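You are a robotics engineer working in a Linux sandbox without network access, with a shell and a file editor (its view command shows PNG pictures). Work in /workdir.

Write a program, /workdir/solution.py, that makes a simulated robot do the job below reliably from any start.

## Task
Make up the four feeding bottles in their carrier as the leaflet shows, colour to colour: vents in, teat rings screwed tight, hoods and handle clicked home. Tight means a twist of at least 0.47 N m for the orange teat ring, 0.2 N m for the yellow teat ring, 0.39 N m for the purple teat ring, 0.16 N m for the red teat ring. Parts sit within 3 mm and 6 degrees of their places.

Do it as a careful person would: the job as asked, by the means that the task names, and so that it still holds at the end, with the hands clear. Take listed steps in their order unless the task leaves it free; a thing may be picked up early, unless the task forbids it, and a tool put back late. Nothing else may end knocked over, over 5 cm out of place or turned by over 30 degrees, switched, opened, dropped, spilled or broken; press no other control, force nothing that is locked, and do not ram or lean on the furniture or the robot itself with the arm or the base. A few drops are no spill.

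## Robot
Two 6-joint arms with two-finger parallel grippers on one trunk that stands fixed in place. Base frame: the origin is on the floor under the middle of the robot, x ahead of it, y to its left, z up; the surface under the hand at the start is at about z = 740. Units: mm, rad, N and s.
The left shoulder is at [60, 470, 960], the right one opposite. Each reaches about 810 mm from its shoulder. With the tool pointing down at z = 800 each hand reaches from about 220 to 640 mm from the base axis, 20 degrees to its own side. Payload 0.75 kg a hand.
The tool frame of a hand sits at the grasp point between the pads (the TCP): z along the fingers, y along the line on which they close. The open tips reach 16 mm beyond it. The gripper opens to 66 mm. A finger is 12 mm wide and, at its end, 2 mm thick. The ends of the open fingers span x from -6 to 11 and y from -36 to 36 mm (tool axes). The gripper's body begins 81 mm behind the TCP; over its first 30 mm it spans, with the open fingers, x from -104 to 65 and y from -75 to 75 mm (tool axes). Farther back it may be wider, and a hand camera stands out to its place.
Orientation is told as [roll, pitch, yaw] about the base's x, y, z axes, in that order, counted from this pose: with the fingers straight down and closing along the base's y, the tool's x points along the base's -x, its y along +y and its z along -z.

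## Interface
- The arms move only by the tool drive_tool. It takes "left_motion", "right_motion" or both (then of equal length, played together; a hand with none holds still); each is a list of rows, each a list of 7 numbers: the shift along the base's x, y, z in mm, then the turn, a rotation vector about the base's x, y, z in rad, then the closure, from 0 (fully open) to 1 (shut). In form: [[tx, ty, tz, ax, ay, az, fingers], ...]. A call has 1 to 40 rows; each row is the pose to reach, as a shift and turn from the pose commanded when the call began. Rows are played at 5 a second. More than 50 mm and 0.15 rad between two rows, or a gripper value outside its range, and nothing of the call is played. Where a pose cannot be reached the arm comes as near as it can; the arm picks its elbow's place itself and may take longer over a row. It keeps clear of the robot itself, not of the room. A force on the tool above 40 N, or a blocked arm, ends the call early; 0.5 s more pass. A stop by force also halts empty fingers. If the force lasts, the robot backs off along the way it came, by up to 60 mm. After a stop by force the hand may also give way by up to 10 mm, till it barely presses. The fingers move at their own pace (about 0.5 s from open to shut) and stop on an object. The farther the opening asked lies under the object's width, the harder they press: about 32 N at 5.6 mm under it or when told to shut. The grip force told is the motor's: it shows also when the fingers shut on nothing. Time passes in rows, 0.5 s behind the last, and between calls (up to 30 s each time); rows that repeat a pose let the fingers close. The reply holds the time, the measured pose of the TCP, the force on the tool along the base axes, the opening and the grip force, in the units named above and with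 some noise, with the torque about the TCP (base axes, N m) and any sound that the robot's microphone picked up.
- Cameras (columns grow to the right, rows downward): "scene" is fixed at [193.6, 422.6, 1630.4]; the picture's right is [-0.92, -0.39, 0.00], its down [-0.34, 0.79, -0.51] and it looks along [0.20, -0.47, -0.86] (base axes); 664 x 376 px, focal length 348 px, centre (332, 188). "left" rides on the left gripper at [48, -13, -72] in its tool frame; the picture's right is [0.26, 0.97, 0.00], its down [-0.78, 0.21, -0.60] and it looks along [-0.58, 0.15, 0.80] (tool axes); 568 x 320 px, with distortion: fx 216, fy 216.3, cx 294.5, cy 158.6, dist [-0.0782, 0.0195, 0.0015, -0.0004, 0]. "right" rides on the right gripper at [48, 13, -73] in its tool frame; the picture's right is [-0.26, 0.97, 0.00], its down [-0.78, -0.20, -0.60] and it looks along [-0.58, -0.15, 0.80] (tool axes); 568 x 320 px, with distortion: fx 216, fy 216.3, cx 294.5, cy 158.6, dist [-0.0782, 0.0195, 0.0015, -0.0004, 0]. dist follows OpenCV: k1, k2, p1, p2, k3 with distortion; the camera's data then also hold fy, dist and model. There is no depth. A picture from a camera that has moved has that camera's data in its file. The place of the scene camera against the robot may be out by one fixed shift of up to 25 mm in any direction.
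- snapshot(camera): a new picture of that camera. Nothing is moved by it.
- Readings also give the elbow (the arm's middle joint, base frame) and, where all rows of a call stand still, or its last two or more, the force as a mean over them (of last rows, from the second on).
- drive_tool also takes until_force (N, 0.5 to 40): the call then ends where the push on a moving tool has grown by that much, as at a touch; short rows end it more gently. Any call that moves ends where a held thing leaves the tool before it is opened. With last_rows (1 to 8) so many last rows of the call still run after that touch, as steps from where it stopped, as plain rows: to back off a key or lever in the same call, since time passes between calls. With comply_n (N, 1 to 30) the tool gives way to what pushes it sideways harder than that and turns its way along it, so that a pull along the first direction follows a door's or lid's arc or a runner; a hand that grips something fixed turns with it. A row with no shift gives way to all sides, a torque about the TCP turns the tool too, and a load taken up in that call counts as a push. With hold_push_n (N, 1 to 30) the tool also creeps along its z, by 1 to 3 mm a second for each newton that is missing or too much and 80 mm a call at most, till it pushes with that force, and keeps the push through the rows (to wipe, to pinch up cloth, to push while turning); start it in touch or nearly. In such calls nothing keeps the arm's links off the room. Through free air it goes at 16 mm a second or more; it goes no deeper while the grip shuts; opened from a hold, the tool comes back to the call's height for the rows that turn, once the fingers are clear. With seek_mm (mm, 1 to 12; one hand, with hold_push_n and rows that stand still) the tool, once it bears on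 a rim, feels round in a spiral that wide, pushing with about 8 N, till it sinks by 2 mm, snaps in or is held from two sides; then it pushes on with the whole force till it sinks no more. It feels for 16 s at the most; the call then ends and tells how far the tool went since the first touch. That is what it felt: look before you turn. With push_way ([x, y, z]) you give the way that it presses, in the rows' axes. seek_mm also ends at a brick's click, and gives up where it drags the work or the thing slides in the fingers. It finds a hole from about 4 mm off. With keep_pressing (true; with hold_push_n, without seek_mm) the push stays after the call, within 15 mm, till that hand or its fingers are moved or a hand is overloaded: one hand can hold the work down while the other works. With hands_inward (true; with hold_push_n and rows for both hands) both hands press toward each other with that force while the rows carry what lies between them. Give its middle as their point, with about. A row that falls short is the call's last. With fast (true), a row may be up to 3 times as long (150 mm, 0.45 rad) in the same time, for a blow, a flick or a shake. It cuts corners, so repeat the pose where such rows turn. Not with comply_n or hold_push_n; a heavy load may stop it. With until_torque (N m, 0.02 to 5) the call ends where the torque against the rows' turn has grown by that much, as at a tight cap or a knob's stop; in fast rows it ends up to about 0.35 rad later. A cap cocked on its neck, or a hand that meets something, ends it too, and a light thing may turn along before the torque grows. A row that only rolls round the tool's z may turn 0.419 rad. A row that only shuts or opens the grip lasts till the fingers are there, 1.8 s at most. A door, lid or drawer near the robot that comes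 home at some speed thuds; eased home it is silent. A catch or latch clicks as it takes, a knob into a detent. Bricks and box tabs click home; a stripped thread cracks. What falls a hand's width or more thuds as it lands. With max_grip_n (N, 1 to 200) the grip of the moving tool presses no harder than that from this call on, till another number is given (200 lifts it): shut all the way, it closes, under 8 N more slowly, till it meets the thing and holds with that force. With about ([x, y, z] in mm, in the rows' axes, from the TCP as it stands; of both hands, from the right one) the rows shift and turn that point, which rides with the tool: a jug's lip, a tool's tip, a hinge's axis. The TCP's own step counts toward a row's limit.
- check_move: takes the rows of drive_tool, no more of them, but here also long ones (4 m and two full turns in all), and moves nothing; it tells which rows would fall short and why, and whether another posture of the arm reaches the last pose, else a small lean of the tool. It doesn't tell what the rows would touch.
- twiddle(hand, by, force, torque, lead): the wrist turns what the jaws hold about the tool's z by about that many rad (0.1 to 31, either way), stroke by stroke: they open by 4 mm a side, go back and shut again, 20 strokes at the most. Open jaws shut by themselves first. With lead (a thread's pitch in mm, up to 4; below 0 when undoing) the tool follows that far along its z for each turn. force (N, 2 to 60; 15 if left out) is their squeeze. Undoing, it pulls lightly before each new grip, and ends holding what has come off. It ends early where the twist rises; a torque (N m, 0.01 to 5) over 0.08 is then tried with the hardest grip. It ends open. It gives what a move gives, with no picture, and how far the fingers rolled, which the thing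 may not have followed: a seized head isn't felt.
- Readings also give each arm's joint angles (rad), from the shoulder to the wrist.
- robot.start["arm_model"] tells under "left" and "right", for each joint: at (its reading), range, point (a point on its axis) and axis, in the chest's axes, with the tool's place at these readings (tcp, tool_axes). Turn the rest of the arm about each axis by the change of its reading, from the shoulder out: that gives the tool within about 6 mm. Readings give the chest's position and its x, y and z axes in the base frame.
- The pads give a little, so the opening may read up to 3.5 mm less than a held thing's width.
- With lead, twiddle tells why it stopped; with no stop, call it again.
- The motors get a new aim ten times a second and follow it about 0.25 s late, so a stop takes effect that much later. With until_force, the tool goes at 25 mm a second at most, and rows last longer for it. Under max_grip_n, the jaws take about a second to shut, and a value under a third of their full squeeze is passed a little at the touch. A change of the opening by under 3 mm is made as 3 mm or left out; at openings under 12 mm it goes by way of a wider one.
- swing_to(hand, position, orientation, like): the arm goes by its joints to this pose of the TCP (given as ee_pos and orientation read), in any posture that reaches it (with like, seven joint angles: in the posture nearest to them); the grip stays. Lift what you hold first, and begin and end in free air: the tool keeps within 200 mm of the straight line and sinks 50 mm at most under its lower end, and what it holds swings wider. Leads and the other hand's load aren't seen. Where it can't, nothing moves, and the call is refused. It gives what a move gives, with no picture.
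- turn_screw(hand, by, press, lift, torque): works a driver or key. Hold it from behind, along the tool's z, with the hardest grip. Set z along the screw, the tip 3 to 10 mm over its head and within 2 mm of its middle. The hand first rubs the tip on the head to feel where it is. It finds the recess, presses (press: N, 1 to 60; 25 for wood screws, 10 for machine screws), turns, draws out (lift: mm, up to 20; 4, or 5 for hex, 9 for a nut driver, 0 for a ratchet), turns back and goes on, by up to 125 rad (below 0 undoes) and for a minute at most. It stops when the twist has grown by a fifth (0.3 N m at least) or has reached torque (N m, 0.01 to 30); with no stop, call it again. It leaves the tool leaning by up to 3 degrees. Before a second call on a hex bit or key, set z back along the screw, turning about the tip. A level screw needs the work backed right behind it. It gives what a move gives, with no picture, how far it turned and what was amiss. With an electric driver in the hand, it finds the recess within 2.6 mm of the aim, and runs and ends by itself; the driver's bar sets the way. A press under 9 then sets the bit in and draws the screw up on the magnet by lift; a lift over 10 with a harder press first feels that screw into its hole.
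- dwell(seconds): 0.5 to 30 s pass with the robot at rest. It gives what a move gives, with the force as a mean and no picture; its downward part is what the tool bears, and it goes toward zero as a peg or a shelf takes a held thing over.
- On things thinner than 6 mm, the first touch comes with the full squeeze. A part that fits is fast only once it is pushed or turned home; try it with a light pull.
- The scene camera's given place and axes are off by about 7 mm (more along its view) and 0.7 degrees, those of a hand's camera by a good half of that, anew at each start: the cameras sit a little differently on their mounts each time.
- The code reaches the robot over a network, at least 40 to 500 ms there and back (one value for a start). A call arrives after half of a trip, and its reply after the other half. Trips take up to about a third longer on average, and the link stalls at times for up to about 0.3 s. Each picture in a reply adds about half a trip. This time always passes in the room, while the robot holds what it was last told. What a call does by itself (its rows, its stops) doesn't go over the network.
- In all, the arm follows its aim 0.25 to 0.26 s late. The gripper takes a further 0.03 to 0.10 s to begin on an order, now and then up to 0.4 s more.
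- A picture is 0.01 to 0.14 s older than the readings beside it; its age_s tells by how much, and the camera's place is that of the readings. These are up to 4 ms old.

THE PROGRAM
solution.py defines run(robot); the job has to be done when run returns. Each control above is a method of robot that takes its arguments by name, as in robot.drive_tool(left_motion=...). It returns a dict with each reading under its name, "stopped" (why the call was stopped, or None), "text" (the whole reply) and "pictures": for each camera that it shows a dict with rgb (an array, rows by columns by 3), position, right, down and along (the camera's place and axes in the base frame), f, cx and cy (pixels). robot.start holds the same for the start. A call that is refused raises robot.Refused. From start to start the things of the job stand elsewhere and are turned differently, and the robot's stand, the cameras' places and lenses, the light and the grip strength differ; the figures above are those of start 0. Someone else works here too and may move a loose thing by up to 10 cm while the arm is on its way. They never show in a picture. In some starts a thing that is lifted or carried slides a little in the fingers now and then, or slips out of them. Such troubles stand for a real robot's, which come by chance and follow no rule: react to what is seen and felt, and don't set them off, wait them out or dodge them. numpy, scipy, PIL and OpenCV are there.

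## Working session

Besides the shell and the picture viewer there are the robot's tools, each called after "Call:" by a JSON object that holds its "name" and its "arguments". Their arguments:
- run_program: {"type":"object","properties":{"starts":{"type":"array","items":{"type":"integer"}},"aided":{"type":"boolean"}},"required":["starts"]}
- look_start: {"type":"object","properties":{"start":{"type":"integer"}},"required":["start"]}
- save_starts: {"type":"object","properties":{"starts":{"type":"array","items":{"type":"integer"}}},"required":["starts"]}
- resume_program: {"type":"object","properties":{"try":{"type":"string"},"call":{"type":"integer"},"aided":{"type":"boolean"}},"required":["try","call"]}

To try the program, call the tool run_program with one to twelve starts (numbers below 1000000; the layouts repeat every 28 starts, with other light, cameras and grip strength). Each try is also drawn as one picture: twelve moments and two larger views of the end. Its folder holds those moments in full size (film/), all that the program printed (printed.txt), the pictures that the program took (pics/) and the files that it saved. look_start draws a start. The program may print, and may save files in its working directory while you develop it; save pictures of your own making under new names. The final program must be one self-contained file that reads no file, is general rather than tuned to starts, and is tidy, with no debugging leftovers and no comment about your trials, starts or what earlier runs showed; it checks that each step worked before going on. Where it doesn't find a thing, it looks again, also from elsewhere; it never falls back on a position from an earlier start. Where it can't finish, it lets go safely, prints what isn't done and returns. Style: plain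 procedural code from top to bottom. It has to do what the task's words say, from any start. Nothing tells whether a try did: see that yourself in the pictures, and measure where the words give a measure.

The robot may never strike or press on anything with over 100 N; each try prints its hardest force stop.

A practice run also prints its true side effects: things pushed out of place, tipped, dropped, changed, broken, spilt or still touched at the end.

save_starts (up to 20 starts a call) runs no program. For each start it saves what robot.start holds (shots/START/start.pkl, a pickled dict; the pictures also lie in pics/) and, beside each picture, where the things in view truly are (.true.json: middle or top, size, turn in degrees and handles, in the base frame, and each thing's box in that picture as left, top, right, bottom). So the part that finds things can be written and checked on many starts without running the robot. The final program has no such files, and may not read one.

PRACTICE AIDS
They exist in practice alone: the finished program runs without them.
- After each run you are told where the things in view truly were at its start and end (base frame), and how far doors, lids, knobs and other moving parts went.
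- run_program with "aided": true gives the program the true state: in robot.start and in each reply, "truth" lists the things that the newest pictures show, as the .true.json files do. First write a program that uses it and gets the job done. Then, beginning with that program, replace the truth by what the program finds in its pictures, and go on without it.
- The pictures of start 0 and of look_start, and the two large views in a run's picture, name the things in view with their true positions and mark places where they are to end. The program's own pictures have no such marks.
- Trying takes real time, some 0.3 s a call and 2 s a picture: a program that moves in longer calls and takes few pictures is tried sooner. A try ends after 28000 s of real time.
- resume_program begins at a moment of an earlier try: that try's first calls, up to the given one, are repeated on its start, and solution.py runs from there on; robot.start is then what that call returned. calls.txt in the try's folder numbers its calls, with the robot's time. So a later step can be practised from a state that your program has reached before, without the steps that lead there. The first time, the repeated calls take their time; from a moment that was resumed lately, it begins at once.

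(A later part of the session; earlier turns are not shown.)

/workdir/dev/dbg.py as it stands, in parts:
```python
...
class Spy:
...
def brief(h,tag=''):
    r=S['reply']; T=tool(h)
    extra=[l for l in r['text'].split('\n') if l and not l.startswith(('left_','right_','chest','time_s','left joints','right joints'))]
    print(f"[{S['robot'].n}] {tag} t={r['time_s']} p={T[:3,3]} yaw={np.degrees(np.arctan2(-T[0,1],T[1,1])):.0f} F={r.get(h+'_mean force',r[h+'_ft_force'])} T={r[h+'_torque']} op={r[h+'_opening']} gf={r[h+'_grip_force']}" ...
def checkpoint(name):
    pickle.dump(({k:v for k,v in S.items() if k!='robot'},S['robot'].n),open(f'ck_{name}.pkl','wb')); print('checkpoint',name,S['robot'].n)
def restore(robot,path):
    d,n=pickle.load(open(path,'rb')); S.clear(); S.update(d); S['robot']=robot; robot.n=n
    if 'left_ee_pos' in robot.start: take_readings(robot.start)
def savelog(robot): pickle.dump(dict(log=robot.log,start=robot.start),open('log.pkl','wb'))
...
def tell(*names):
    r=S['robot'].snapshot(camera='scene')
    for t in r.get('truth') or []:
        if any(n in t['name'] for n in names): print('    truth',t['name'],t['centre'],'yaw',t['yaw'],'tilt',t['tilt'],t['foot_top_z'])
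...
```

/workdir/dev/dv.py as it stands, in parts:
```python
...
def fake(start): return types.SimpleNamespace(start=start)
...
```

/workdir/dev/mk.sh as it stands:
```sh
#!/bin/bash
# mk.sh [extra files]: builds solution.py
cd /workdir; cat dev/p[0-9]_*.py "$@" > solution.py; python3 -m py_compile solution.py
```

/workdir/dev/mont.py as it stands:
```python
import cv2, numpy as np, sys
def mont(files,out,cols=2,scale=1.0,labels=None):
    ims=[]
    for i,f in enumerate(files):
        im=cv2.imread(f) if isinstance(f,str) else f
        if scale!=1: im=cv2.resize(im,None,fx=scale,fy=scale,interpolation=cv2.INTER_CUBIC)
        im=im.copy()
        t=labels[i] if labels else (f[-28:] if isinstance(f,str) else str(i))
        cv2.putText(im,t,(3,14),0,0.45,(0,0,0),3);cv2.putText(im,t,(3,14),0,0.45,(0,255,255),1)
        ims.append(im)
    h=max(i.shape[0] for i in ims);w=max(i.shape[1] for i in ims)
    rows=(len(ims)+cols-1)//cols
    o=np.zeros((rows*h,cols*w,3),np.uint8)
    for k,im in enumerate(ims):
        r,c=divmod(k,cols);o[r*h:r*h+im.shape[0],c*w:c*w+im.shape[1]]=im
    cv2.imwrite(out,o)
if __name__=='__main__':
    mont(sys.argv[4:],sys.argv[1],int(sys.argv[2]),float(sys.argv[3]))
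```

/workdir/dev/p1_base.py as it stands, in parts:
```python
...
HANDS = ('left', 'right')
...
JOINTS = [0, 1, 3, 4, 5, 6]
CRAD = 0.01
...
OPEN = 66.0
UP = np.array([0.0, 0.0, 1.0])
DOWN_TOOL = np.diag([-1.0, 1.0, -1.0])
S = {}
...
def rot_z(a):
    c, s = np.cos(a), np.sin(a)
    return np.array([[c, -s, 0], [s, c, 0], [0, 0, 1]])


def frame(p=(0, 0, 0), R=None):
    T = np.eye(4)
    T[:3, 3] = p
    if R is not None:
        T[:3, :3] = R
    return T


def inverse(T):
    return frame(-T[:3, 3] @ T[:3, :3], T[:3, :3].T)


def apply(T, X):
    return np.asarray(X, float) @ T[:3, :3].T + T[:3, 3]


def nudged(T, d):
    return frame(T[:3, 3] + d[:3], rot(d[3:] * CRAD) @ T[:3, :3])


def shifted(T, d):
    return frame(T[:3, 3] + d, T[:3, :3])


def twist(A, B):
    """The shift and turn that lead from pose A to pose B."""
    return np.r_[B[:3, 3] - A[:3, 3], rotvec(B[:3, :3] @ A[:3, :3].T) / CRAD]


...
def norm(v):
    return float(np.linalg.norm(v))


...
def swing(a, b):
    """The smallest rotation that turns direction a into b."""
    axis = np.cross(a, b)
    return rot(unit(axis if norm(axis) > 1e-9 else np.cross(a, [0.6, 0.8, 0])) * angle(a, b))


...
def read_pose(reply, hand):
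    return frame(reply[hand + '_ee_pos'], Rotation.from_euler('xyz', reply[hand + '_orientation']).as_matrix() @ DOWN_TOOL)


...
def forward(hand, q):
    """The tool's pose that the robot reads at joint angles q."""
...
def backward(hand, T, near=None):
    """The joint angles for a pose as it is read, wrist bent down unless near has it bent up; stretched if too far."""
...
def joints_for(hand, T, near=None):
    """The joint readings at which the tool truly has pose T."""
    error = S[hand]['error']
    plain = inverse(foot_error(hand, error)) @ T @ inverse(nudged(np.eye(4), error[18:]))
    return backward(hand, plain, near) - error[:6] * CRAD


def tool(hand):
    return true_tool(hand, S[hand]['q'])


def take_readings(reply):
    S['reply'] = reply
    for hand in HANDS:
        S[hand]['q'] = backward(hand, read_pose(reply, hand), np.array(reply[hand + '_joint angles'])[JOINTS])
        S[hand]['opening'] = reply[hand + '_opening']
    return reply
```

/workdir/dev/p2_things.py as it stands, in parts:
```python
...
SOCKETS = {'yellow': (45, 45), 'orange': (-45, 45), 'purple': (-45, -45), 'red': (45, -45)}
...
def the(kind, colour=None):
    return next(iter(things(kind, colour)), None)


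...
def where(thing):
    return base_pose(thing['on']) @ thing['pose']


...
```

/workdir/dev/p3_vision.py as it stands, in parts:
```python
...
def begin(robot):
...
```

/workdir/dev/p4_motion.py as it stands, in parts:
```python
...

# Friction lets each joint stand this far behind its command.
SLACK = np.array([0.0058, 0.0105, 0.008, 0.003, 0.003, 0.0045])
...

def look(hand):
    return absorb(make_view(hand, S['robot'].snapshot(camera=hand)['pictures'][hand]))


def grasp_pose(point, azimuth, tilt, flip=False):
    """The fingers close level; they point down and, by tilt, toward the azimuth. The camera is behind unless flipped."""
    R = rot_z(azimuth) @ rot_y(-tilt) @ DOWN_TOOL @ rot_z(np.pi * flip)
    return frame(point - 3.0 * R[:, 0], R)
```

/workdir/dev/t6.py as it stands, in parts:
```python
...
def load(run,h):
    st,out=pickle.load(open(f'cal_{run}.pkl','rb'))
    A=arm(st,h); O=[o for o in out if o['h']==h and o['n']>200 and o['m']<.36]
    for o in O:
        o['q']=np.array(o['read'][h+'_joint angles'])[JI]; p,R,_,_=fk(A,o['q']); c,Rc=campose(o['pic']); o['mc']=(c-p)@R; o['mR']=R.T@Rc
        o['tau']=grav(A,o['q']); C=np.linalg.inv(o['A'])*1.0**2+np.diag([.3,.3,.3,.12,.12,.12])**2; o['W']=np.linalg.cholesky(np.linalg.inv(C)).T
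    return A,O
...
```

```bash
cd /workdir/dev; cat > t13.py <<'EOF'
from dv import *
D=pickle.load(open(f'/workdir/runs/{sys.argv[1]}/log.pkl','rb')); st=D['start']; begin(fake(st))
np.set_printoptions(precision=1)
cmd={h:frame(read_pose(st,h)[:3,3],DOWN_TOOL) for h in HANDS}; last=st; qp={h:S[h]['q'] for h in HANDS}
I=lambda x:' '.join('%4d'%round(v*1000) for v in x)
for n,name,k,r in D['log']:
    if name!='drive_tool': continue
    h='left' if 'left_motion' in k else 'right'; row=np.array(k[h+'_motion'][-1])
    cmd[h]=nudged(cmd[h],np.r_[row[:3],row[3:6]/CRAD]); m=read_pose(r,h)
    if r['stopped']: cmd[h]=m
    q=np.array(r[h+'_joint angles'])[JOINTS]; qc=backward(h,cmd[h],q)
    if int(sys.argv[2])<=n<=int(sys.argv[3]): print(n,h[0],'%2d'%len(k[h+'_motion']),'%.1f'%(r['time_s']-last['time_s']),'q2=%.2f'%q[2],'dq',I(q-qp[h]),' lag',I(qc-q),twist(m,cmd[h])[:3],'F',r.get(h+'_mean force',r[h+'_ft_force']),'S' if r['stopped'] else '')
    last=r; qp[h]=q
EOF
python3 t13.py 009_start25 1 25;python3 t13.py 009_start25 50 58; python3 t13.py 009_start25 66 90
```

```text
1 l  7 2.2 q2=1.54 dq -357 -200  252   16  -68 -850  lag   -5  -22   26    5  -31   -6 [-0.3  1.5  1.5] F [5.8, -3.2, 0.7] 
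3 r  6 2.6 q2=1.31 dq -273  146   11   19 -165 -768  lag    0   -4    5   -3  -28    3 [3.6 2.3 0.5] F [-4.3, -4.1, -1.3] 
5 r  6 2.6 q2=1.82 dq -188 -157  506    9 -370  260  lag   -4  -13    9    1  -22   10 [ 2.8 -0.1  3.2] F [4.0, 3.3, -1.5] 
7 l 10 3.5 q2=1.10 dq  109  534 -443  -46  -54 -960  lag    3   -5   11   -1  -30   -5 [ 1.6 -3.9  0.2] F [-6.9, 6.0, -1.0] 
9 l  2 1.9 q2=1.10 dq    8    5   -2  -22   -7    0  lag    5  -10   17   -2  -44    7 [ 2.3 -4.5  0.4] F [-6.2, 5.6, 0.7] 
10 l  2 1.1 q2=1.10 dq    0    0    0    0  -18    5  lag   -7  -16   26    4  -38   14 [3.3 1.6 1.1] F [0.9, -0.5, -0.2] 
11 l  2 1.2 q2=1.10 dq   -3    0    9    1   -3    9  lag   -6  -21   23    3  -27   12 [2.5 1.8 4.6] F [6.1, -3.8, 0.3] 
12 l  2 1.1 q2=1.10 dq    0    0   -2    0   10    0  lag    5  -27    8    3  -29    2 [ 2.7 -6.3 12.2] F [-2.1, 0.9, -2.5] 
13 l  5 1.8 q2=1.18 dq    0   65   73    0 -148   -2  lag    5   -2   23   -2  -34    0 [-1.8 -2.  -4.8] F [1.9, -0.6, 1.8] 
14 l  2 1.2 q2=1.18 dq    2    0    4   -3   -2   -1  lag    5   -1   21   -1  -32    1 [-1.4 -2.5 -4.7] F [1.8, -0.4, 1.3] 
15 l  1 1.6 q2=1.18 dq    1    1    2    0    0    0  lag    4   -2   19   -1  -32    1 [-1.1 -2.2 -4.3] F [1.28, -0.63, 3.9] 
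17 l  4 2.2 q2=1.09 dq    2  -71  -93   -2  175   -7  lag    2  -36   13    1  -34    8 [ 3.9 -5.1 15.5] F [-0.6, 0.4, -3.6] 
19 l  8 3.0 q2=0.93 dq  293  115 -159  -28   10  996  lag    2   -6   26   -3  -31   13 [ 0.  -0.3 -3.8] F [1.2, -2.0, 1.7] 
21 l  2 1.8 q2=0.98 dq   -8   -2   47   28  -38  -12  lag   -6  -17   21    3  -30    4 [ 3.5 -0.2  4.4] F [4.3, -5.2, 0.6] 
22 l  2 1.1 q2=0.98 dq   -7    2    0    9    1  -10  lag   -7  -27   21    1  -31    1 [ 4.4 -0.9  8.3] F [3.1, -4.1, -0.6] 
23 l  2 1.2 q2=0.97 dq    0   -2   -3   -2    9    0  lag   -7  -31   24   -3  -40    1 [ 6.2 -1.8 11.2] F [-0.5, 0.3, -1.7] 
24 l  2 1.2 q2=0.98 dq   -2    0    2   -2  -14   -2  lag   -5  -37   24   -1  -36    3 [ 5.1 -1.4 13.5] F [4.2, -5.8, -1.9] 
50 l  1 1.7 q2=1.66 dq    0    0   -3   -2    0    1  lag    5  -18    5   -3  -33   15 [ 3.7 -6.7  6.9] F [0.08, 0.94, -0.63] 
51 l  8 2.3 q2=1.45 dq    3 -159 -208    2  373    2  lag    5  -30   16    1  -35    4 [ 0.3 -3.9  8.7] F [-0.4, 0.8, -3.8] 
53 l  6 2.7 q2=0.57 dq  168  522 -875   -2  363  157  lag    1  -42   75    4  -63   15 [-0.7 -1.6  1.8] F [-6.5, 10.8, -2.2] 
54 l  2 1.2 q2=0.61 dq   -4   -5   42    9  -24    4  lag   -6  -63   80    3  -59   11 [ 1.8  2.6 11.3] F [7.0, -9.8, 1.6] 
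55 l  2 1.3 q2=0.63 dq   -1  -25   13    1    0    0  lag   -7  -60   76    2  -58    3 [ 2.   2.7 11.1] F [2.9, -3.2, -1.5] 
57 l  6 2.7 q2=0.88 dq   -4  -15  254   -5 -246   -2  lag   -4  -14   38   -2  -39    3 [ 2.   1.7 -3.9] F [0.7, -2.6, 1.4] 
58 l  5 1.8 q2=0.88 dq    2   14    2    0  -18    0  lag    7   -3   27    3  -35    3 [-3.3 -3.  -6.4] F [-1.5, 4.4, 4.3] 
67 r  5 2.5 q2=1.92 dq  155  178  106   -2 -277  150  lag    6   13    3    1  -22   11 [-0.1  2.9 -5.3] F [0.1, -0.6, 1.6] 
69 r  2 1.8 q2=1.93 dq    2   24    2    5  -32    0  lag    6   13    1    2  -25   11 [-0.1  3.7 -4.9] F [0.0, -1.4, 1.5] 
70 r  2 1.2 q2=1.93 dq    0    0    2    4   -7   -2  lag    6   -5   -1    0  -21    4 [2.1 5.3 2.7] F [3.1, 1.4, -2.2] 
71 r  2 1.2 q2=1.93 dq    0    0    0   -2    2   -1  lag    6   -8   -6   -4  -17    5 [3.7 5.6 4.7] F [3.3, 1.8, -2.5] 
72 r  2 1.2 q2=1.93 dq    0   -3    0   -2    0    0  lag   -4   -7   -8   -2  -14    5 [6.2 2.8 4.5] F [2.7, 3.5, -2.6] 
73 r  7 2.1 q2=1.95 dq    0  118   24    4 -127    0  lag   -4   18   -3    0  -25    5 [ 3.3  0.7 -6.1] F [-0.7, 0.8, 3.1] 
74 r  2 1.2 q2=1.95 dq    0    6   -5    0  -11    0  lag   -4   14  -12   -5  -22   12 [ 6.1  2.7 -3.2] F [-1.8, -2.1, 1.3] 
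75 r  2 1.1 q2=1.94 dq    0    0   -7   -5    7    7  lag   -4   -5  -10   -3  -22    8 [8.2 5.2 4.3] F [-0.5, 0.4, -3.5] 
76 r  2 1.2 q2=1.95 dq    0    0    7    5   -7   -6  lag   -4   -9    1   -2  -20    4 [5.1 2.6 3.7] F [2.5, 2.8, -3.6] 
77 r  2 1.2 q2=1.94 dq    0   -4   -5   -4    5    0  lag   -4   -9   -8   -3  -20    4 [8.  4.9 5.4] F [1.1, 2.0, -3.4] 
78 r  1 1.6 q2=1.94 dq    0   -2    0   -5   -3   -3  lag   -4   -7   -8    2  -17    7 [6.6 4.7 4.7] F [1.55, 1.4, -0.65] 
79 r  6 2.0 q2=1.80 dq   -2 -293 -136   -2  436    3  lag   -4  -17    0    5  -22    3 [4.8 2.5 7. ] F [0.6, 1.1, -3.8] 
81 r 11 3.7 q2=0.63 dq  239  711 -1173   39  403 -961  lag    4  -14   18   -1  -32   -2 [-0.2  4.1  3. ] F [-5.0, -7.2, -0.9] 
84 r  2 2.6 q2=0.80 dq    2  -39  164  -18 -143    0  lag    8  -39   23   -8  -32    6 [-0.4  5.1 16.4] F [8.0, 10.0, -0.4] 
85 r  2 1.3 q2=0.81 dq    5  -24    9  -12   -5    0  lag    7  -41   20   -7  -30    9 [-0.4  4.9 18.1] F [7.2, 10.0, -0.8] 
86 r  2 1.2 q2=0.81 dq   -2   -4    1   -2   -2    8  lag   -4  -40   18    2  -28    7 [ 4.4  1.9 19. ] F [5.4, 6.5, -1.5] 
```

```bash
cd /workdir/dev; cat > t16.py <<'EOF'
from dv import *
from scipy.optimize import least_squares
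np.set_printoptions(precision=1)
sets=[]
for run,s in(('008_start25',25),('008_start3',3)):
  D=pickle.load(open(f'/workdir/runs/{run}/id.pkl','rb')); st=pickle.load(open(f'/workdir/shots/{s}/start.pkl','rb')); begin(fake(st))
  for h in HANDS:
    off=read_pose(st,h)[:3,:3].T@DOWN_TOOL; q0=np.array(st[h+'_joint angles'])[JOINTS]; E=[]; qp=q0
    for e in D:
        if e['h']==h: T=forward(h,e['qs'][-1]); E.append((frame(T[:3,3],T[:3,:3]@off),qp,e['qr'],e['dt'],np.r_[e['F'],e['T']],len(e['qs']))); qp=e['qr']
    sets.append((h,q0,read_pose(st,h),E))
def feats(h,q):
    a=q[1]+S[h]['bend']; b=q[1]+q[2]; T=forward(h,q); az=S[h]['sign']*q[0]; z=rot_z(-az)@T[:3,2]
    return np.sin(a),np.sin(b),z[0],z[1]*np.sin(b)*S[h]['sign']
def model(x,h,q):
    u,f,t,s=feats(h,q); sag=np.array([0,x[0]*u+x[1]*f+x[2]*t,x[3]*f+x[4]*t,x[5]*s,x[6]*t,0]); return sag,x[7:13]+np.r_[0,x[13:15],0,0,0]*np.abs(sag)
def res(x):
    R=[]
    for k,(h,q0,T0,E) in enumerate(sets):
        for T,qa,qb,dt,w,n in E:
            if n==14: continue
            c=backward(h,shifted(T,x[16+3*k:19+3*k]),qb); sag,band=model(x,h,qb); l=(c-qa)*1000+sag; pred=l-np.clip(l,-band,band); pred+=(l-pred)*x[15]*dt/100
            R.append(pred-(qb-qa)*1000)
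    return np.array(R).ravel()
s=least_squares(res,np.r_[10,10,5,8,3,0,0,5,8,8,3,3,4,0,0,3,[0,0,8]*4],loss='soft_l1'); x=s.x
print('sag',x[:7],'band',x[7:13],x[13:15].round(2)*10,'creep',x[15],'off',x[16:].reshape(-1,3),res(x).reshape(-1,6).std(0))
for k,(h,q0,T0,E) in enumerate(sets):
    c=backward(h,frame(T0[:3,3]+x[16+3*k:19+3*k],DOWN_TOOL),q0); print(h,'start lag',(c-q0)*1000,model(x,h,q0))
def jac(h,q): return np.array([twist(forward(h,q),forward(h,q+d))*1e4 for d in np.eye(6)*1e-4]).T*np.array([1e-3]*3+[CRAD]*3)[:,None]
L=[];tau=[]
for k,(h,q0,T0,E) in enumerate(sets):
    for T,qa,qb,dt,w,n in E: L.append(backward(h,shifted(T,x[16+3*k:19+3*k]),qb)-qb+model(x,h,qb)[0]/1000); tau.append(w@jac(h,qb))
L=np.array(L);tau=np.array(tau);c=np.linalg.lstsq(np.c_[L,np.ones(len(L))],tau,rcond=None)[0]; print(c.T.round(0), np.std(tau-np.c_[L,np.ones(len(L))]@c,0)*10)
EOF
python3 t16.py
```

```text
sag [16.1  9.3  5.1 10.4  0.5 18.   6.8] band [  9.7   4.  -21.5   4.4   1.6   5.8] [ 4.8 28.8] creep 2.6720661965643875 off [[ 1.9 -0.7  9.4]
 [ 1.3 -1.2  7.8]
 [ 0.9  1.6  8.5]
 [ 1.3 -1.6  7.3]] [2.3 1.5 2.4 2.9 2.7 2.5]
left start lag [ -3.2 -16.1  -7.7  -0.   -1.6   1.8] (array([ 0. , 17.9, 10.4, -0. , -0.2,  0. ]), array([ 9.7, 12.6,  8.2,  4.4,  1.6,  5.8]))
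right start lag [ -5.1 -14.8  -7.4   0.    0.7  -0.1] (array([ 0. , 15.3, 10.4,  0. , -0.1,  0. ]), array([ 9.7, 11.4,  8.3,  4.4,  1.6,  5.8]))
left start lag [ -2.5 -16.   -6.3  -2.    0.9   0.5] (array([ 0. , 16.4, 10.3,  0. , -0.1,  0. ]), array([ 9.7, 11.9,  8.1,  4.4,  1.6,  5.8]))
right start lag [ -5.1 -13.9  -5.9   0.    0.4  -0.1] (array([ 0. , 14.8, 10.4,  0. , -0.1,  0. ]), array([ 9.7, 11.1,  8.3,  4.4,  1.6,  5.8]))
[[ -24.    5.   -3.   -5.  -13.    4.   -0.]
 [   6.  -34.  -68.    4.  -33.   -1.    0.]
 [   7.   42. -141.    9. -100.   -9.    0.]
 [ -10.    1.    2.   -8.   -3.   -5.   -0.]
 [   3.   47.  -66.    2.  -60.   -5.   -0.]
 [   1.    0.   -0.   -4.   -1.   -8.    0.]] [1.6 2.1 3.8 0.8 2.1 0.4]
```

```bash
cd /workdir/dev; cat > t13.py <<'EOF'
from dv import *
D=pickle.load(open(f'/workdir/runs/{sys.argv[1]}/log.pkl','rb')); st=D['start']; begin(fake(st))
np.set_printoptions(precision=1)
def sag(h,q):
    u,f=np.sin(q[1]+S[h]['bend']),np.sin(q[1]+q[2]); z=rot_z(-S[h]['sign']*q[0])@forward(h,q)[:3,2]
    return np.array([0,16.1*u+9.3*f+5.1*z[0],10.4*f+3*z[0],18*z[1]*f*S[h]['sign'],6.8*z[0],0])/1000
def jac(h,q): return np.array([twist(forward(h,q),forward(h,q+d))*1e4 for d in np.eye(6)*1e-4]).T*np.array([1e-3]*3+[CRAD]*3)[:,None]
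cmd={h:frame(forward(h,S[h]['q']-sag(h,S[h]['q']))[:3,3],DOWN_TOOL) for h in HANDS}; last=st; qp={h:S[h]['q'] for h in HANDS}
I=lambda x:' '.join('%4d'%round(v*1000) for v in x)
for n,name,k,r in D['log']:
    if name!='drive_tool': continue
    h='left' if 'left_motion' in k else 'right'; row=np.array(k[h+'_motion'][-1])
    cmd[h]=nudged(cmd[h],np.r_[row[:3],row[3:6]/CRAD]); m=read_pose(r,h)
    if r['stopped']: cmd[h]=m
    q=np.array(r[h+'_joint angles'])[JOINTS]; qc=backward(h,cmd[h],q); F=r.get(h+'_mean force',r[h+'_ft_force'])
    if int(sys.argv[2])<=n<=int(sys.argv[3]): print(n,h[0],'q2=%.2f'%q[2],'dq',I(q-qp[h]),' lag',I(qc-q+sag(h,q)),twist(m,cmd[h])[:3],'F',F,'tau',-np.r_[F,r[h+'_torque']]@jac(h,q),'S' if r['stopped'] else '')
    last=r; qp[h]=q
EOF
python3 t13.py 009_start25 17 38;python3 t13.py 009_start25 53 62; python3 t13.py 009_start25 79 90
```

```text
17 l q2=1.09 dq    2  -71  -93   -2  175   -7  lag    3  -17  -11    0    3    6 [ 4.9 -6.4 26.8] F [-0.6, 0.4, -3.6] tau [-0.1 -1.9 -1.2 -0.1 -0.1  0. ] 
19 l q2=0.93 dq  293  115 -159  -28   10  996  lag    1   15    3   -4    5    9 [ 1.  -1.6  7.6] F [1.2, -2.0, 1.7] tau [-0.2  1.1  1.  -0.   0.4  0.1] 
21 l q2=0.98 dq   -8   -2   47   28  -38  -12  lag   -6    2   -1    3    6    1 [ 4.5 -1.6 15.8] F [4.3, -5.2, 0.6] tau [ 0.3  1.   1.9  0.2  1.2 -0. ] 
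22 l q2=0.98 dq   -7    2    0    9    1  -10  lag   -7   -7   -2    1    5   -1 [ 5.4 -2.3 19.7] F [3.1, -4.1, -0.6] tau [ 0.1  0.2  1.1  0.   0.9 -0. ] 
23 l q2=0.97 dq    0   -2   -3   -2    9    0  lag   -7  -11    1   -4   -4   -1 [ 7.2 -3.2 22.5] F [-0.5, 0.3, -1.7] tau [-0.1 -1.1 -0.7 -0.1 -0.2 -0. ] 
24 l q2=0.98 dq   -2    0    2   -2  -14   -2  lag   -5  -17    1   -2    0    1 [ 6.1 -2.7 24.8] F [4.2, -5.8, -1.9] tau [ 0.  -0.3  1.3  0.1  1.4 -0. ] 
27 l q2=1.00 dq    2    6   22   -1  -42    5  lag    6   13   13   -1   -8    7 [-2.1 -4.5  5.6] F [0.1, 0.5, 4.6] tau [ 0.2  2.4  1.1  0.1 -0.2  0. ] 
28 l q2=1.03 dq    1   27   30    1  -49    2  lag    5   11   10    0   -1   -1 [-1.3 -3.7  7.4] F [1.0, -1.9, 2.1] tau [-0.1  1.4  1.1 -0.   0.3 -0. ] 
29 l q2=1.03 dq    0    2    0    0   -7   -7  lag   -5   18   12    2   -9    1 [ 3.1 -0.7  3.2] F [-2.0, 1.9, 6.1] tau [-0.2  2.8  0.8 -0.  -0.7 -0.1] 
30 l q2=1.03 dq   -1    0    3    0  -17    0  lag   -6   37   20    2  -10   11 [ 0.8  3.9 -9.8] F [-0.9, -0.3, 18.0] tau [-0.6  9.7  4.9  0.1 -0.2  0.1] 
31 l q2=1.03 dq    0   14    2    0  -24    3  lag   -7   57   28    3   -9   10 [ -3.1   9.4 -23.3] F [-1.5, 2.1, 23.7] tau [-0.1 12.6  5.8  0.2 -0.6  0.1] 
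33 l q2=1.03 dq    0    0    0    0   -4    2  lag   -7   57   28    3   -5    8 [ -3.4   9.5 -22.8] F [-2.01, 2.37, 23.91] tau [-0.2 12.7  5.8  0.2 -0.7  0.1] 
34 l q2=1.03 dq   -6    7   -2   14   -2 -204  lag   -4   49   12   -1    3   -1 [ -0.9   5.7 -14.4] F [-4.2, 4.5, 19.6] tau [-0.3  9.8  3.6 -0.1 -1.3 -0.2] 
35 l q2=1.03 dq    0    2   -5    6   11 -211  lag   -5   26   14   -1    2    0 [ 0.8  3.3 -2.6] F [-2.5, 0.4, 10.0] tau [-0.9  5.3  2.4 -0.4 -0.3 -0.1] 
37 l q2=1.03 dq   -1   17    2    0    3   -2  lag   -4    9   12   -1   -1    2 [ 3.2 -0.2  7.6] F [-0.35, 0.02, 3.41] tau [-0.1  1.9  0.9 -0.1  0.  -0.1] 
38 l q2=0.97 dq    1  -76  -58    1  177    5  lag    9  -18  -10   -1    6    8 [ 0.8 -8.6 28. ] F [-0.9, 0.5, -3.1] tau [-0.2 -1.7 -1.  -0.1 -0.1  0. ] 
53 l q2=0.57 dq  168  522 -875   -2  363  157  lag    1    6    0    2   -3   12 [ 0.3 -3.  13.1] F [-6.5, 10.8, -2.2] tau [ 0.5 -1.3 -2.6  0.2 -2.4  0.1] 
54 l q2=0.61 dq   -4   -5   42    9  -24    4  lag   -6  -19   13    2   -4    9 [ 2.9  1.3 22.6] F [7.0, -9.8, 1.6] tau [ 0.   1.1  2.5  0.1  2.3 -0. ] 
55 l q2=0.63 dq   -1  -25   13    1    0    0  lag   -8  -16    9    1   -2    1 [ 3.   1.4 22.4] F [2.9, -3.2, -1.5] tau [ 0.3 -0.7  0.3  0.2  0.9 -0. ] 
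57 l q2=0.88 dq   -4  -15  254   -5 -246   -2  lag   -4    9    9   -2   -1    1 [3.  0.4 7.4] F [0.7, -2.6, 1.4] tau [-0.4  0.9  1.  -0.2  0.4 -0.1] 
58 l q2=0.88 dq    2   14    2    0  -18    0  lag    7   19    0    2    2    1 [-2.3 -4.4  4.9] F [-1.5, 4.4, 4.3] tau [ 0.7  2.   0.1  0.3 -0.9  0.1] 
59 l q2=0.88 dq    0    1   -2   -3   -8    0  lag    7   30   22    7   -2   -1 [-6.5 -0.6 -6.9] F [1.1, 0.2, 13.1] tau [ 0.6  7.3  3.9  0.4  0.  -0. ] 
60 l q2=0.89 dq    0   -5   11    0  -14    0  lag    7   49   24   13   -1   -1 [ -9.3   0.8 -18.6] F [2.5, 0.4, 21.7] tau [ 1.3 11.9  6.3  1.  -0.1 -0. ] 
61 l q2=0.89 dq    0    4    0   -4    1    0  lag    7   45   24   17   -3   -1 [ -9.5  -0.2 -16.5] F [0.49, 2.25, 20.42] tau [ 1.  10.9  5.3  1.1 -0.7 -0. ] 
62 l q2=0.78 dq    3    8 -115   18  161   -2  lag    5  -11  -25   -1   14    2 [ 1.  -6.5 29.5] F [-0.8, 0.9, -3.1] tau [-0.  -1.7 -1.1  0.  -0.1 -0.1] 
79 r q2=1.80 dq   -2 -293 -136   -2  436    3  lag   -4  -14   -8    5    7    4 [ 4.8  2.6 16.4] F [0.6, 1.1, -3.8] tau [-0.2 -1.3 -0.6 -0.1  0.3  0. ] 
81 r q2=0.63 dq  239  711 -1173   39  403 -961  lag    4   13   -8    0    2    0 [-0.2  4.2 12.4] F [-5.0, -7.2, -0.9] tau [-0.1 -1.  -2.   0.  -1.7 -0. ] 
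84 r q2=0.80 dq    2  -39  164  -18 -143    0  lag    8  -19   10   -8   -3    7 [-0.3  5.2 25.8] F [8.0, 10.0, -0.4] tau [0.7 0.8 2.7 0.1 2.5 0. ] 
85 r q2=0.81 dq    5  -24    9  -12   -5    0  lag    7  -20    4   -6    0   10 [-0.4  5.  27.5] F [7.2, 10.0, -0.8] tau [0.3 0.4 2.5 0.1 2.4 0.1] 
86 r q2=0.81 dq   -2   -4    1   -2   -2    8  lag   -4  -19    2    2    2    8 [ 4.5  2.  28.4] F [5.4, 6.5, -1.5] tau [ 0.5 -0.2  1.5  0.2  1.7  0.1] 
```

```bash
cd /workdir/dev; cat > t19.py <<'EOF'
from dv import *
np.set_printoptions(precision=0)
for s in range(28):
    T={}
    for f in glob.glob(f'/workdir/shots/{s}/pics/*.true.json'):
        for t in json.load(open(f))['things']: T[t['name']]=t
    c=T['bottle carrier']; F=frame(c['centre'],rot_z(np.radians(c['yaw']))); P=apply(F,[(*v,0) for v in SOCKETS.values()])[:,:2]
    D=lambda P,y:np.sort(np.hypot(P[:,0]-60,P[:,1]-y))
    g=lambda k:np.array([t['centre'][:2] for n,t in T.items() if k in n])
    print('%2d'%s,np.array(c['centre'][:2]),'%4d'%c['yaw'],'L',D(P,470),'R',D(P,-470),'bot L',D(g('banded'),470)[[0,-1]],'ring R',D(g('teat'),-470)[[0,-1]],'hood R',D(g('hood'),-470)[-1:],'ringx',g('teat')[:,0].min())
EOF
python3 t19.py
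```

```text
 0 [510. -38.]   93 L [615. 674. 689. 742.] R [560. 622. 632. 687.] bot L [432. 548.] ring R [338. 367.] hood R [429.] ringx 348.0
 1 [499. -36.]  -90 L [606. 668. 677. 733.] R [554. 620. 621. 681.] bot L [435. 537.] ring R [322. 345.] hood R [412.] ringx 329.0
 2 [344. 133.]  -98 L [377. 442. 449. 504.] R [611. 639. 698. 723.] bot L [360. 401.] ring R [330. 499.] hood R [485.] ringx 289.0
 3 [412.  12.]  173 L [514. 581. 582. 641.] R [536. 583. 617. 658.] bot L [432. 506.] ring R [336. 455.] hood R [475.] ringx 381.0
 4 [506. -37.]   -1 L [612. 675. 681. 739.] R [558. 625. 625. 685.] bot L [535. 607.] ring R [419. 473.] hood R [526.] ringx 454.0
 5 [528.  64.]  -89 L [556. 619. 626. 683.] R [646. 710. 716. 774.] bot L [478. 518.] ring R [382. 516.] hood R [527.] ringx 415.0
 6 [472.   4.]  -81 L [560. 611. 639. 684.] R [565. 626. 637. 691.] bot L [485. 542.] ring R [363. 504.] hood R [511.] ringx 405.0
 7 [467.  45.]  -88 L [525. 588. 595. 652.] R [593. 654. 665. 720.] bot L [437. 506.] ring R [331. 490.] hood R [485.] ringx 362.0
 8 [436.  49.]  -96 L [501. 565. 571. 628.] R [580. 627. 660. 703.] bot L [391. 482.] ring R [331. 467.] hood R [477.] ringx 362.0
 9 [499. -39.]   17 L [613. 652. 698. 732.] R [555. 599. 637. 676.] bot L [456. 517.] ring R [306. 412.] hood R [438.] ringx 362.0
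10 [443. 131.] -177 L [448. 515. 516. 575.] R [650. 705. 726. 776.] bot L [435. 473.] ring R [386. 559.] hood R [542.] ringx 368.0
11 [445. -52.]   91 L [586. 641. 662. 711.] R [505. 570. 573. 632.] bot L [463. 543.] ring R [309. 375.] hood R [420.] ringx 352.0
12 [492. -45.]    1 L [609. 669. 682. 736.] R [542. 608. 611. 670.] bot L [422. 549.] ring R [347. 415.] hood R [460.] ringx 384.0
13 [480. -20.]   -3 L [582. 647. 650. 709.] R [552. 613. 624. 679.] bot L [537. 618.] ring R [373. 473.] hood R [503.] ringx 423.0
14 [480. 118.] -178 L [484. 548. 555. 612.] R [660. 717. 734. 786.] bot L [387. 439.] ring R [341. 495.] hood R [494.] ringx 318.0
15 [369.  29.]   -4 L [475. 536. 549. 602.] R [526. 571. 609. 648.] bot L [436. 514.] ring R [340. 458.] hood R [478.] ringx 373.0
16 [440. -38.]  107 L [577. 610. 664. 693.] R [514. 564. 593. 637.] bot L [416. 500.] ring R [318. 357.] hood R [411.] ringx 336.0
17 [545.  37.]   94 L [587. 652. 654. 714.] R [638. 701. 708. 765.] bot L [478. 549.] ring R [398. 516.] hood R [537.] ringx 430.0
18 [503. -26.]   84 L [601. 665. 671. 729.] R [564. 624. 637. 691.] bot L [405. 488.] ring R [274. 361.] hood R [394.] ringx 331.0
19 [445.  48.] -109 L [510. 557. 592. 633.] R [590. 619. 677. 703.] bot L [391. 481.] ring R [332. 466.] hood R [478.] ringx 361.0
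20 [476. -19.]  -99 L [579. 640. 650. 705.] R [551. 604. 629. 676.] bot L [447. 500.] ring R [335. 441.] hood R [468.] ringx 382.0
21 [366.  47.]   95 L [461. 510. 541. 584.] R [538. 594. 614. 664.] bot L [362. 410.] ring R [285. 449.] hood R [439.] ringx 295.0
22 [537. 122.]  -89 L [527. 585. 602. 654.] R [697. 757. 769. 824.] bot L [442. 478.] ring R [399. 558.] hood R [554.] ringx 380.0
23 [477. -50.]  -11 L [603. 664. 675. 730.] R [530. 583. 607. 654.] bot L [405. 509.] ring R [350. 428.] hood R [468.] ringx 406.0
24 [357. 116.]  170 L [399. 461. 472. 526.] R [602. 629. 689. 714.] bot L [358. 417.] ring R [328. 476.] hood R [478.] ringx 315.0
25 [428. -18.]  -82 L [550. 597. 632. 673.] R [519. 584. 589. 646.] bot L [456. 525.] ring R [292. 391.] hood R [420.] ringx 344.0
26 [417.   9.]  -89 L [520. 577. 596. 646.] R [534. 593. 609. 661.] bot L [430. 521.] ring R [280. 434.] hood R [431.] ringx 310.0
27 [545.  19.]  -94 L [599. 659. 672. 726.] R [625. 687. 696. 752.] bot L [457. 529.] ring R [373. 519.] hood R [523.] ringx 411.0
```

```bash
cd /workdir
python3 - <<'EOF'
s=open('/workdir/dev/p4_motion.py').read()
a=s.index('# Friction lets'); b=s.index('def look(')
s=s[:a]+'''STIFFNESS = np.array([43.0, 250.0, 230.0, 40.0, 40.0, 10.0])


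def sag(hand, q):
    """How far gravity pulls each joint from its command."""
    upper, fore = np.sin(q[1] + S[hand]['bend']), np.sin(q[1] + q[2])
    out, side, _ = rot_z(-S[hand]['sign'] * q[0]) @ forward(hand, q)[:3, 2]
    return np.array([0, 17.5 * upper + 9.3 * fore + 5.1 * out, 10.4 * fore + 3 * out, 12 * side * fore * S[hand]['sign'], 5 * out, 0]) / 1000


def slack(hand, q):
    """How far friction lets each joint stand behind its command."""
    return np.array([0.0062, 0.004 + 0.44 * abs(sag(hand, q)[1]), 0.0092, 0.0033, 0.003, 0.0048])


def give(hand, q, force):
    """The lead of the command at which the tool presses with a force."""
    here = forward(hand, q)[:3, 3]
    return np.array([(forward(hand, q + step)[:3, 3] - here) @ force for step in np.eye(6) * 1e-3]) / STIFFNESS


def between(A, B, share):
    return nudged(A, twist(A, B) * share)


def track(hand, waypoints, step=30.0, spin=0.13):
    """Joint readings, one set for each row, that lead the true tool along straight lines through the waypoints."""
    A, path = tool(hand), [S[hand]['q']]
    for B in waypoints:
        d = twist(A, B)
        n = int(max(1, np.ceil(norm(d[:3]) / step), np.ceil(norm(d[3:]) * CRAD / spin)))
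        for k in range(1, n + 1):
            path.append(joints_for(hand, between(A, B, k / n), path[-1]))
        A = B
    return path[1:]


def aims_for(hand, path):
    """The commands that make the joints follow a path: each leads its joint by the slack."""
    q, aims = S[hand]['q'], []
    lag = np.clip(S[hand]['lag'], -1.6 * slack(hand, q), 1.6 * slack(hand, q))
    for target in path:
        way = np.where(np.abs(target - q) > 0.0012, np.sign(target - q), 0)
        near = np.abs(target - S[hand]['q']) < 0.012
        lag = np.where(way != 0, way * np.maximum(0.9 * slack(hand, target), way * lag * near), lag)
        q = np.where(way != 0, target, q)
        aims.append(q + lag - sag(hand, q))
    return aims


def command(hand):
    arm = S[hand]
    return arm['q'] + arm['lag'] - sag(hand, arm['q'])


def drive(hand, aims, **options):
    commands = {h: command(h) for h in HANDS}
    now = forward(hand, commands[hand])
    rows = [[*map(float, twist(now, forward(hand, q)) * np.repeat([1, CRAD], 3)), S[hand]['closure']] for q in aims]
    reply = take_readings(S['robot'].drive_tool(**{hand + '_motion': rows}, **options))
    commands[hand] = aims[-1]
    for h in HANDS:
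        S[h]['lag'] = commands[h] - S[h]['q'] + sag(h, S[h]['q'])
    if reply['stopped']:
        S[hand]['lag'] = np.zeros(6)
    return reply


def move(hand, *waypoints, step=30.0, spin=0.13, free=True, **options):
    arm = S[hand]
    path = track(hand, waypoints, step, spin)
    for k in range(0, len(path), 39):
        part = [arm['q']] + path[k:k + 39]
        reply = drive(hand, aims_for(hand, part[1:] + part[-1:]), **options)
        if reply['stopped']:
            break
        if free:
            last = part[-1] - part[-2]
            arm['lag'] += 0.4 * (np.abs(last) > 0.006) * (np.sign(last) * slack(hand, arm['q']) - arm['lag'])
    return reply


def settle(hand, T, within=0.8, tries=4):
    for _ in range(tries):
        d = twist(tool(hand), T)
        if norm(d[:3]) < within and norm(d[3:]) < within:
            break
        move(hand, T)
        print('     settle', d, '->', twist(tool(hand), T))


def set_grip(hand, opening, **options):
    S[hand]['closure'] = float(np.clip(1 - opening / OPEN, 0, 1))
    return drive(hand, [command(hand)], **options)


'''+s[b:]
open('/workdir/dev/p4_motion.py','w').write(s)
EOF
cat > dev/x5.py <<'EOF'
def truthline(*names):
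    for t in S['robot'].truth:
        if any(n in t['name'] for n in names): print('    truth',t['name'],t['centre'],'yaw',t['yaw'],'tilt',t['tilt'])
def run(robot):
    robot=Spy(robot); restore(robot,'/workdir/runs/009_start25/ck_ring.pkl')
    try:
        L,R='left','right'; b=the('bottle','purple'); r=the('ring','purple'); v=the('vent')
        S[R]['lag']=np.array([-4,-17,2,2,2,6])/1000; S[L]['lag']=np.zeros(6)
        move(R,shifted(tool(R),UP*25))
        G=grasp_pose(where(b)[:3,3]+UP*58,-1.1,1.4)
        move(L,shifted(G,-G[:3,2]*70+UP*20),shifted(G,-G[:3,2]*70)); look(L); print(where(b)[:3,3],where(r)[:3,3],where(r)[:3,2]*57)
        G=grasp_pose(where(b)[:3,3]+UP*58,-1.1,1.4)
        settle(L,shifted(G,-G[:3,2]*40),1.5); move(L,G,step=15); settle(L,G); set_grip(L,0); brief(L,'holds'); look(L); look(R); tell('purple b','purple t','carrier')
        print(where(b)[:3,3],where(r)[:3,3],where(r)[:3,2]*57,r['pose'])
        B=where(r); want=frame(where(b)[:3,3]+UP*121,swing(B[:3,2],where(b)[:3,2])@B[:3,:3]); T=want@inverse(r['pose']); settle(R,T,.6,5); look(L); tell('purple b','purple t'); checkpoint('above')
        for k in (5,10,14,18):
            move(R,shifted(T,-UP*k),step=3); brief(R,'down %.1f'%(where(r)[2,3]-where(b)[2,3]))
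            if S['reply']['right_ft_force'][2]>4.5: break
        look(L); tell('purple b','purple t'); checkpoint('on')
        for k in range(7):
            drive(R,[command(R)+np.array([0,0,0,0,0,.2*j]) for j in(1,2)]); brief(R,'turn %.1f q5 %.2f'%(where(r)[2,3]-where(b)[2,3],S[R]['q'][5]))
        look(L); tell('purple b','purple t'); checkpoint('turned')
    finally: savelog(robot)
EOF
dev/mk.sh dev/dbg.py dev/x5.py; tail -3 runs/009_start25/calls.txt
```

```text
87 110.6 s snapshot
88 111.3 s snapshot
89 112.2 s snapshot
```

Call:
{"name": "resume_program", "arguments": {"try": "009_start25", "call": 89, "aided": true}}

```text
start 25: the program ran to its end; ended at 154 s after 38 calls; force stops 0; side effects: feed bottle purple is still touched; feed ring purple is still touched; picture: runs/010_start25/film.png
truly, at the start (base frame, mm): bottle carrier middle [428.0, -18.0, 758.0], turned -82.0 degrees; orange banded bottle middle [481.0, 211.0, 800.0], turned -97.0 degrees; vent tube middle [413.0, 363.0, 755.0], turned 44.0 degrees; yellow banded bottle middle [498.0, 342.0, 800.0], turned -97.0 degrees; vent tube middle [404.0, 318.0, 755.0], turned -90.0 degrees; purple banded bottle middle [473.0, 146.0, 800.0], turned -97.0 degrees; vent tube middle [337.0, 211.0, 755.0], turned 165.0 degrees; red banded bottle middle [489.0, 277.0, 800.0], turned -97.0 degrees; vent tube middle [368.0, 159.0, 781.0], turned 83.0 degrees; orange teat ring middle [345.0, -269.0, 772.0], turned 90.0 degrees; orange hood middle [428.0, -401.0, 768.0], turned 90.0 degrees; yellow teat ring middle [344.0, -401.0, 772.0], turned 90.0 degrees; yellow hood middle [428.0, -335.0, 768.0], turned 90.0 degrees; purple teat ring middle [345.0, -203.0, 772.0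], turned 90.0 degrees; purple hood middle [429.0, -269.0, 768.0], turned 90.0 degrees; red teat ring middle [344.0, -335.0, 772.0], turned 90.0 degrees
truly, at the end (base frame, mm): bottle carrier middle [433.0, -19.0, 758.0], turned -83.0 degrees; orange banded bottle middle [481.0, 211.0, 800.0], turned -97.0 degrees; yellow banded bottle middle [498.0, 342.0, 800.0], turned -97.0 degrees; purple banded bottle middle [385.0, 21.0, 802.0], turned -76.0 degrees; red banded bottle middle [489.0, 276.0, 800.0], turned -97.0 degrees; vent tube middle [385.0, 22.0, 825.0], turned 85.0 degrees; orange teat ring middle [345.0, -269.0, 772.0], turned 90.0 degrees; orange hood middle [428.0, -401.0, 768.0], turned 90.0 degrees; yellow teat ring middle [344.0, -401.0, 772.0], turned 90.0 degrees; yellow hood middle [428.0, -335.0, 768.0], turned 90.0 degrees; purple teat ring middle [386.0, 20.0, 878.0], turned -4.0 degrees; purple hood middle [429.0, -269.0, 768.0], turned 90.0 degrees; red teat ring middle [344.0, -335.0, 772.0], turned 90.0 degrees; red hood middle [429.0, -203.0, 768.0], turned 90.0 degrees; carrier handle middle [489.0, -302.0, 841.0], turned -90.0 degrees; bottle tray middle [435.0, 250.0, 762.0], turned -97.0 degrees
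 0 [746.0, 858.0]
    truth purple teat ring [380.0, 18.0, 927.0] yaw 158.0 tilt 6 [896.0, 959.0]
[378.1  19.  745.5] [380.   19.2 899.8] [-0.5 -0.6 57. ] [[ 0.   1.  -0.1  4.6]
 [ 1.  -0.  -0.   0.5]
 [-0.  -0.1 -1.  19.8]
 [ 0.   0.   0.   1. ]]
     settle [ -1.7  -0.1 -33.3  -0.8   1.5   0. ] -> [ 1.2 -0.9  1.3 -0.5 -0.2  0.1]
     settle [ 1.2 -0.9  1.3 -0.5 -0.2  0.1] -> [ 0.3 -0.   1.3  0.1  0.  -0.1]
     settle [ 0.3 -0.   1.3  0.1  0.  -0.1] -> [-0.1  0.1  1.3  0.1  0.  -0.1]
     settle [-0.1  0.1  1.3  0.1  0.  -0.1] -> [-0.2  0.4  0.7  0.3 -0.  -0.1]
     settle [-0.2  0.4  0.7  0.3 -0.  -0.1] -> [ 0.1 -0.3 -0.7 -0.3 -0.2 -0.1]
    truth purple banded bottle [381.0, 18.0, 802.0] yaw -76.0 tilt 0 [746.0, 858.0]
    truth purple teat ring [379.0, 18.0, 895.0] yaw 158.0 tilt 5 [864.0, 926.0]
checkpoint above 112
[113] down 113.4 t=139.5 p=[379.9  20.2 879. ] yaw=69 F=[-3.4, -3.6, 1.2] T=[0.11, -0.01, 0.05] op=47.5 gf=32.7 
[114] down 109.5 t=140.6 p=[379.9  20.2 875.1] yaw=69 F=[3.1, 4.1, -1.5] T=[0.02, 0.05, 0.05] op=47.5 gf=33.0 
[115] down 106.7 t=141.8 p=[380.4  20.2 872.4] yaw=69 F=[-2.4, -7.0, 1.9] T=[0.03, -0.06, 0.1] op=47.5 gf=33.0 
[116] down 106.6 t=143.2 p=[380.7  20.3 872.2] yaw=68 F=[2.9, 1.6, 10.0] T=[-0.22, 0.25, 0.15] op=47.5 gf=32.9 
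    truth purple banded bottle [381.0, 18.0, 802.0] yaw -76.0 tilt 1 [746.0, 859.0]
    truth purple teat ring [381.0, 19.0, 880.0] yaw 158.0 tilt 1 [851.0, 909.0]
checkpoint on 118
[119] turn 106.1 q5 0.12 t=145.5 p=[383.7  19.5 871.8] yaw=46 F=[0.3, -3.8, 6.7] T=[-0.32, -0.44, 0.1] op=47.5 gf=33.4 
[120] turn 106.2 q5 0.52 t=146.7 p=[385.2  17.9 871.7] yaw=23 F=[5.3, 1.8, 10.4] T=[-0.86, -0.19, 0.15] op=47.5 gf=32.9 
[121] turn 106.2 q5 0.92 t=147.8 p=[386.3  15.3 871.6] yaw=0 F=[-3.6, -11.4, 6.8] T=[-0.72, -0.22, 0.15] op=47.5 gf=33.3 
[122] turn 105.8 q5 1.32 t=149.0 p=[386.1  14.1 871. ] yaw=-23 F=[-0.2, -6.7, 9.9] T=[-1.05, 0.38, 0.24] op=47.5 gf=32.8 
[123] turn 105.2 q5 1.72 t=150.1 p=[385.9  13.3 870.3] yaw=-46 F=[2.4, -3.9, 9.2] T=[-0.93, 0.64, 0.18] op=47.7 gf=32.6 
[124] turn 104.8 q5 2.12 t=151.3 p=[385.5  13.8 869.7] yaw=-69 F=[-1.5, -6.6, 6.2] T=[-0.49, 0.47, 0.15] op=47.7 gf=32.8 
[125] turn 104.4 q5 2.53 t=152.5 p=[384.9  16.2 869.1] yaw=-92 F=[-1.1, -6.0, 5.2] T=[-0.22, -0.24, 0.13] op=47.7 gf=32.8 
    truth purple banded bottle [385.0, 21.0, 802.0] yaw -76.0 tilt 1 [746.0, 859.0]
    truth purple teat ring [386.0, 20.0, 878.0] yaw -4.0 tilt 1 [849.0, 908.0]
checkpoint turned 127
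```

```bash
cd /workdir; ls runs; head -c 3500 runs/010*/printed.txt; python3 dev/mont.py v/a.png 3 1.1 $(ls runs/010*/pics/*_{left,right}.png | sort | tail -6)
```

```text
003_start25
004_start25
005_start25
006_start25
006_start26
006_start3
007_start25
008_start25
008_start3
009_start25
010_start25
[378.   18.9 745.5] [379.2  19.1 895. ] [-0.6 -0.1 57. ]
     settle [ 15.  -46.2 -43.1 -10.2  -6.2   2. ] -> [  3.1 -22.  -31.   -8.7  -4.1   4.6]
     settle [  3.1 -22.  -31.   -8.7  -4.1   4.6] -> [  1.3 -20.4 -26.9  -8.2  -4.4   4.4]
     settle [  1.3 -20.4 -26.9  -8.2  -4.4   4.4] -> [ -0.2 -18.  -23.4  -6.8  -4.5   3.8]
     settle [ -0.2 -18.  -23.4  -6.8  -4.5   3.8] -> [ -1.2 -15.4 -20.8  -5.5  -4.6   3.4]
     settle [ -1.6 -10.3 -13.2  -3.1  -3.5   2.1] -> [ -1.5  -9.2 -11.7  -3.1  -3.6   2. ]
     settle [ -1.5  -9.2 -11.7  -3.1  -3.6   2. ] -> [-2.7 -6.5 -8.1 -1.5 -3.1  2.2]
     settle [-2.7 -6.5 -8.1 -1.5 -3.1  2.2] -> [-2.7 -6.  -8.4 -1.6 -3.1  2.4]
     settle [-2.7 -6.  -8.4 -1.6 -3.1  2.4] -> [-3.3 -3.8 -5.5 -1.2 -3.3  2.1]
[102] holds t=129.0 p=[380.4  20.5 812.5] yaw=-64 F=[-2.35, 3.21, 3.07] T=[-0.08, -0.05, -0.02] op=48.1 gf=32.9 
    truth bottle carrier [432.0, -19.0, 758.0] yaw -83.0 tilt 0 [740.0, 776.0]
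    truth purple banded bottle [381.0, 18.0, 802.0] yaw -76.0 tilt 0 [746.0, 858.0]
    truth purple teat ring [380.0, 18.0, 927.0] yaw 158.0 tilt 6 [896.0, 959.0]
[378.1  19.  745.5] [380.   19.2 899.8] [-0.5 -0.6 57. ] [[ 0.   1.  -0.1  4.6]
 [ 1.  -0.  -0.   0.5]
 [-0.  -0.1 -1.  19.8]
 [ 0.   0.   0.   1. ]]
     settle [ -1.7  -0.1 -33.3  -0.8   1.5   0. ] -> [ 1.2 -0.9  1.3 -0.5 -0.2  0.1]
     settle [ 1.2 -0.9  1.3 -0.5 -0.2  0.1] -> [ 0.3 -0.   1.3  0.1  0.  -0.1]
     settle [ 0.3 -0.   1.3  0.1  0.  -0.1] -> [-0.1  0.1  1.3  0.1  0.  -0.1]
     settle [-0.1  0.1  1.3  0.1  0.  -0.1] -> [-0.2  0.4  0.7  0.3 -0.  -0.1]
     settle [-0.2  0.4  0.7  0.3 -0.  -0.1] -> [ 0.1 -0.3 -0.7 -0.3 -0.2 -0.1]
    truth purple banded bottle [381.0, 18.0, 802.0] yaw -76.0 tilt 0 [746.0, 858.0]
    truth purple teat ring [379.0, 18.0, 895.0] yaw 158.0 tilt 5 [864.0, 926.0]
checkpoint above 112
[113] down 113.4 t=139.5 p=[379.9  20.2 879. ] yaw=69 F=[-3.4, -3.6, 1.2] T=[0.11, -0.01, 0.05] op=47.5 gf=32.7 
[114] down 109.5 t=140.6 p=[379.9  20.2 875.1] yaw=69 F=[3.1, 4.1, -1.5] T=[0.02, 0.05, 0.05] op=47.5 gf=33.0 
[115] down 106.7 t=141.8 p=[380.4  20.2 872.4] yaw=69 F=[-2.4, -7.0, 1.9] T=[0.03, -0.06, 0.1] op=47.5 gf=33.0 
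[116] down 106.6 t=143.2 p=[380.7  20.3 872.2] yaw=68 F=[2.9, 1.6, 10.0] T=[-0.22, 0.25, 0.15] op=47.5 gf=32.9 
    truth purple banded bottle [381.0, 18.0, 802.0] yaw -76.0 tilt 1 [746.0, 859.0]
    truth purple teat ring [381.0, 19.0, 880.0] yaw 158.0 tilt 1 [851.0, 909.0]
checkpoint on 118
[119] turn 106.1 q5 0.12 t=145.5 p=[383.7  19.5 871.8] yaw=46 F=[0.3, -3.8, 6.7] T=[-0.32, -0.44, 0.1] op=47.5 gf=33.4 
[120] turn 106.2 q5 0.52 t=146.7 p=[385.2  17.9 871.7] yaw=23 F=[5.3, 1.8, 10.4] T=[-0.86, -0.19, 0.15] op=47.5 gf=32.9 
[121] turn 106.2 q5 0.92 t=147.8 p=[386.3  15.3 871.6] yaw=0 F=[-3.6, -11.4, 6.8] T=[-0.72, -0.22, 0.15] op=47.5 gf=33.3 
[122] turn 105.8 q5 1.32 t=149.0 p=[386.1  14.1 871. ] yaw=-23 F=[-0.2, -6.7, 9.9] T=[-1.05, 0.38, 0.24] op=47.5 gf=32.8 
[123] turn 105.2 q5 1.72 t=150.1 p=[385.9  13.3 870.3] yaw=-46 F=[2.4, -3.9, 9.2] T=[-0.93, 0.64, 0.18] op=47.7 gf=32.6 
[124] turn 104.8 q5 2.12 t=151.3 p=[385.5  13.8 869.7] yaw=-69 F=[-1.5, -6.6, 6.2] T=[-0.49, 0.47, 0.15] op=47.7 gf=32.8 
[125] turn 104.4 q5 2.53 t=152.5 p=[384.9  16.2 869.1] yaw=-92 F=[-1.1, -6.0, 5.2] T=[-0.22, -0.24, 0.13] op=47.7 gf=32.8 
    truth purple banded bottle [385.0, 21.0, 802.0] yaw -76.0 tilt 1 [746.0, 859.0]
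    truth purple teat ring [386.0, 20.0, 878.0] yaw -4.0 tilt 1 [849.0, 908.0]
checkpoin
```

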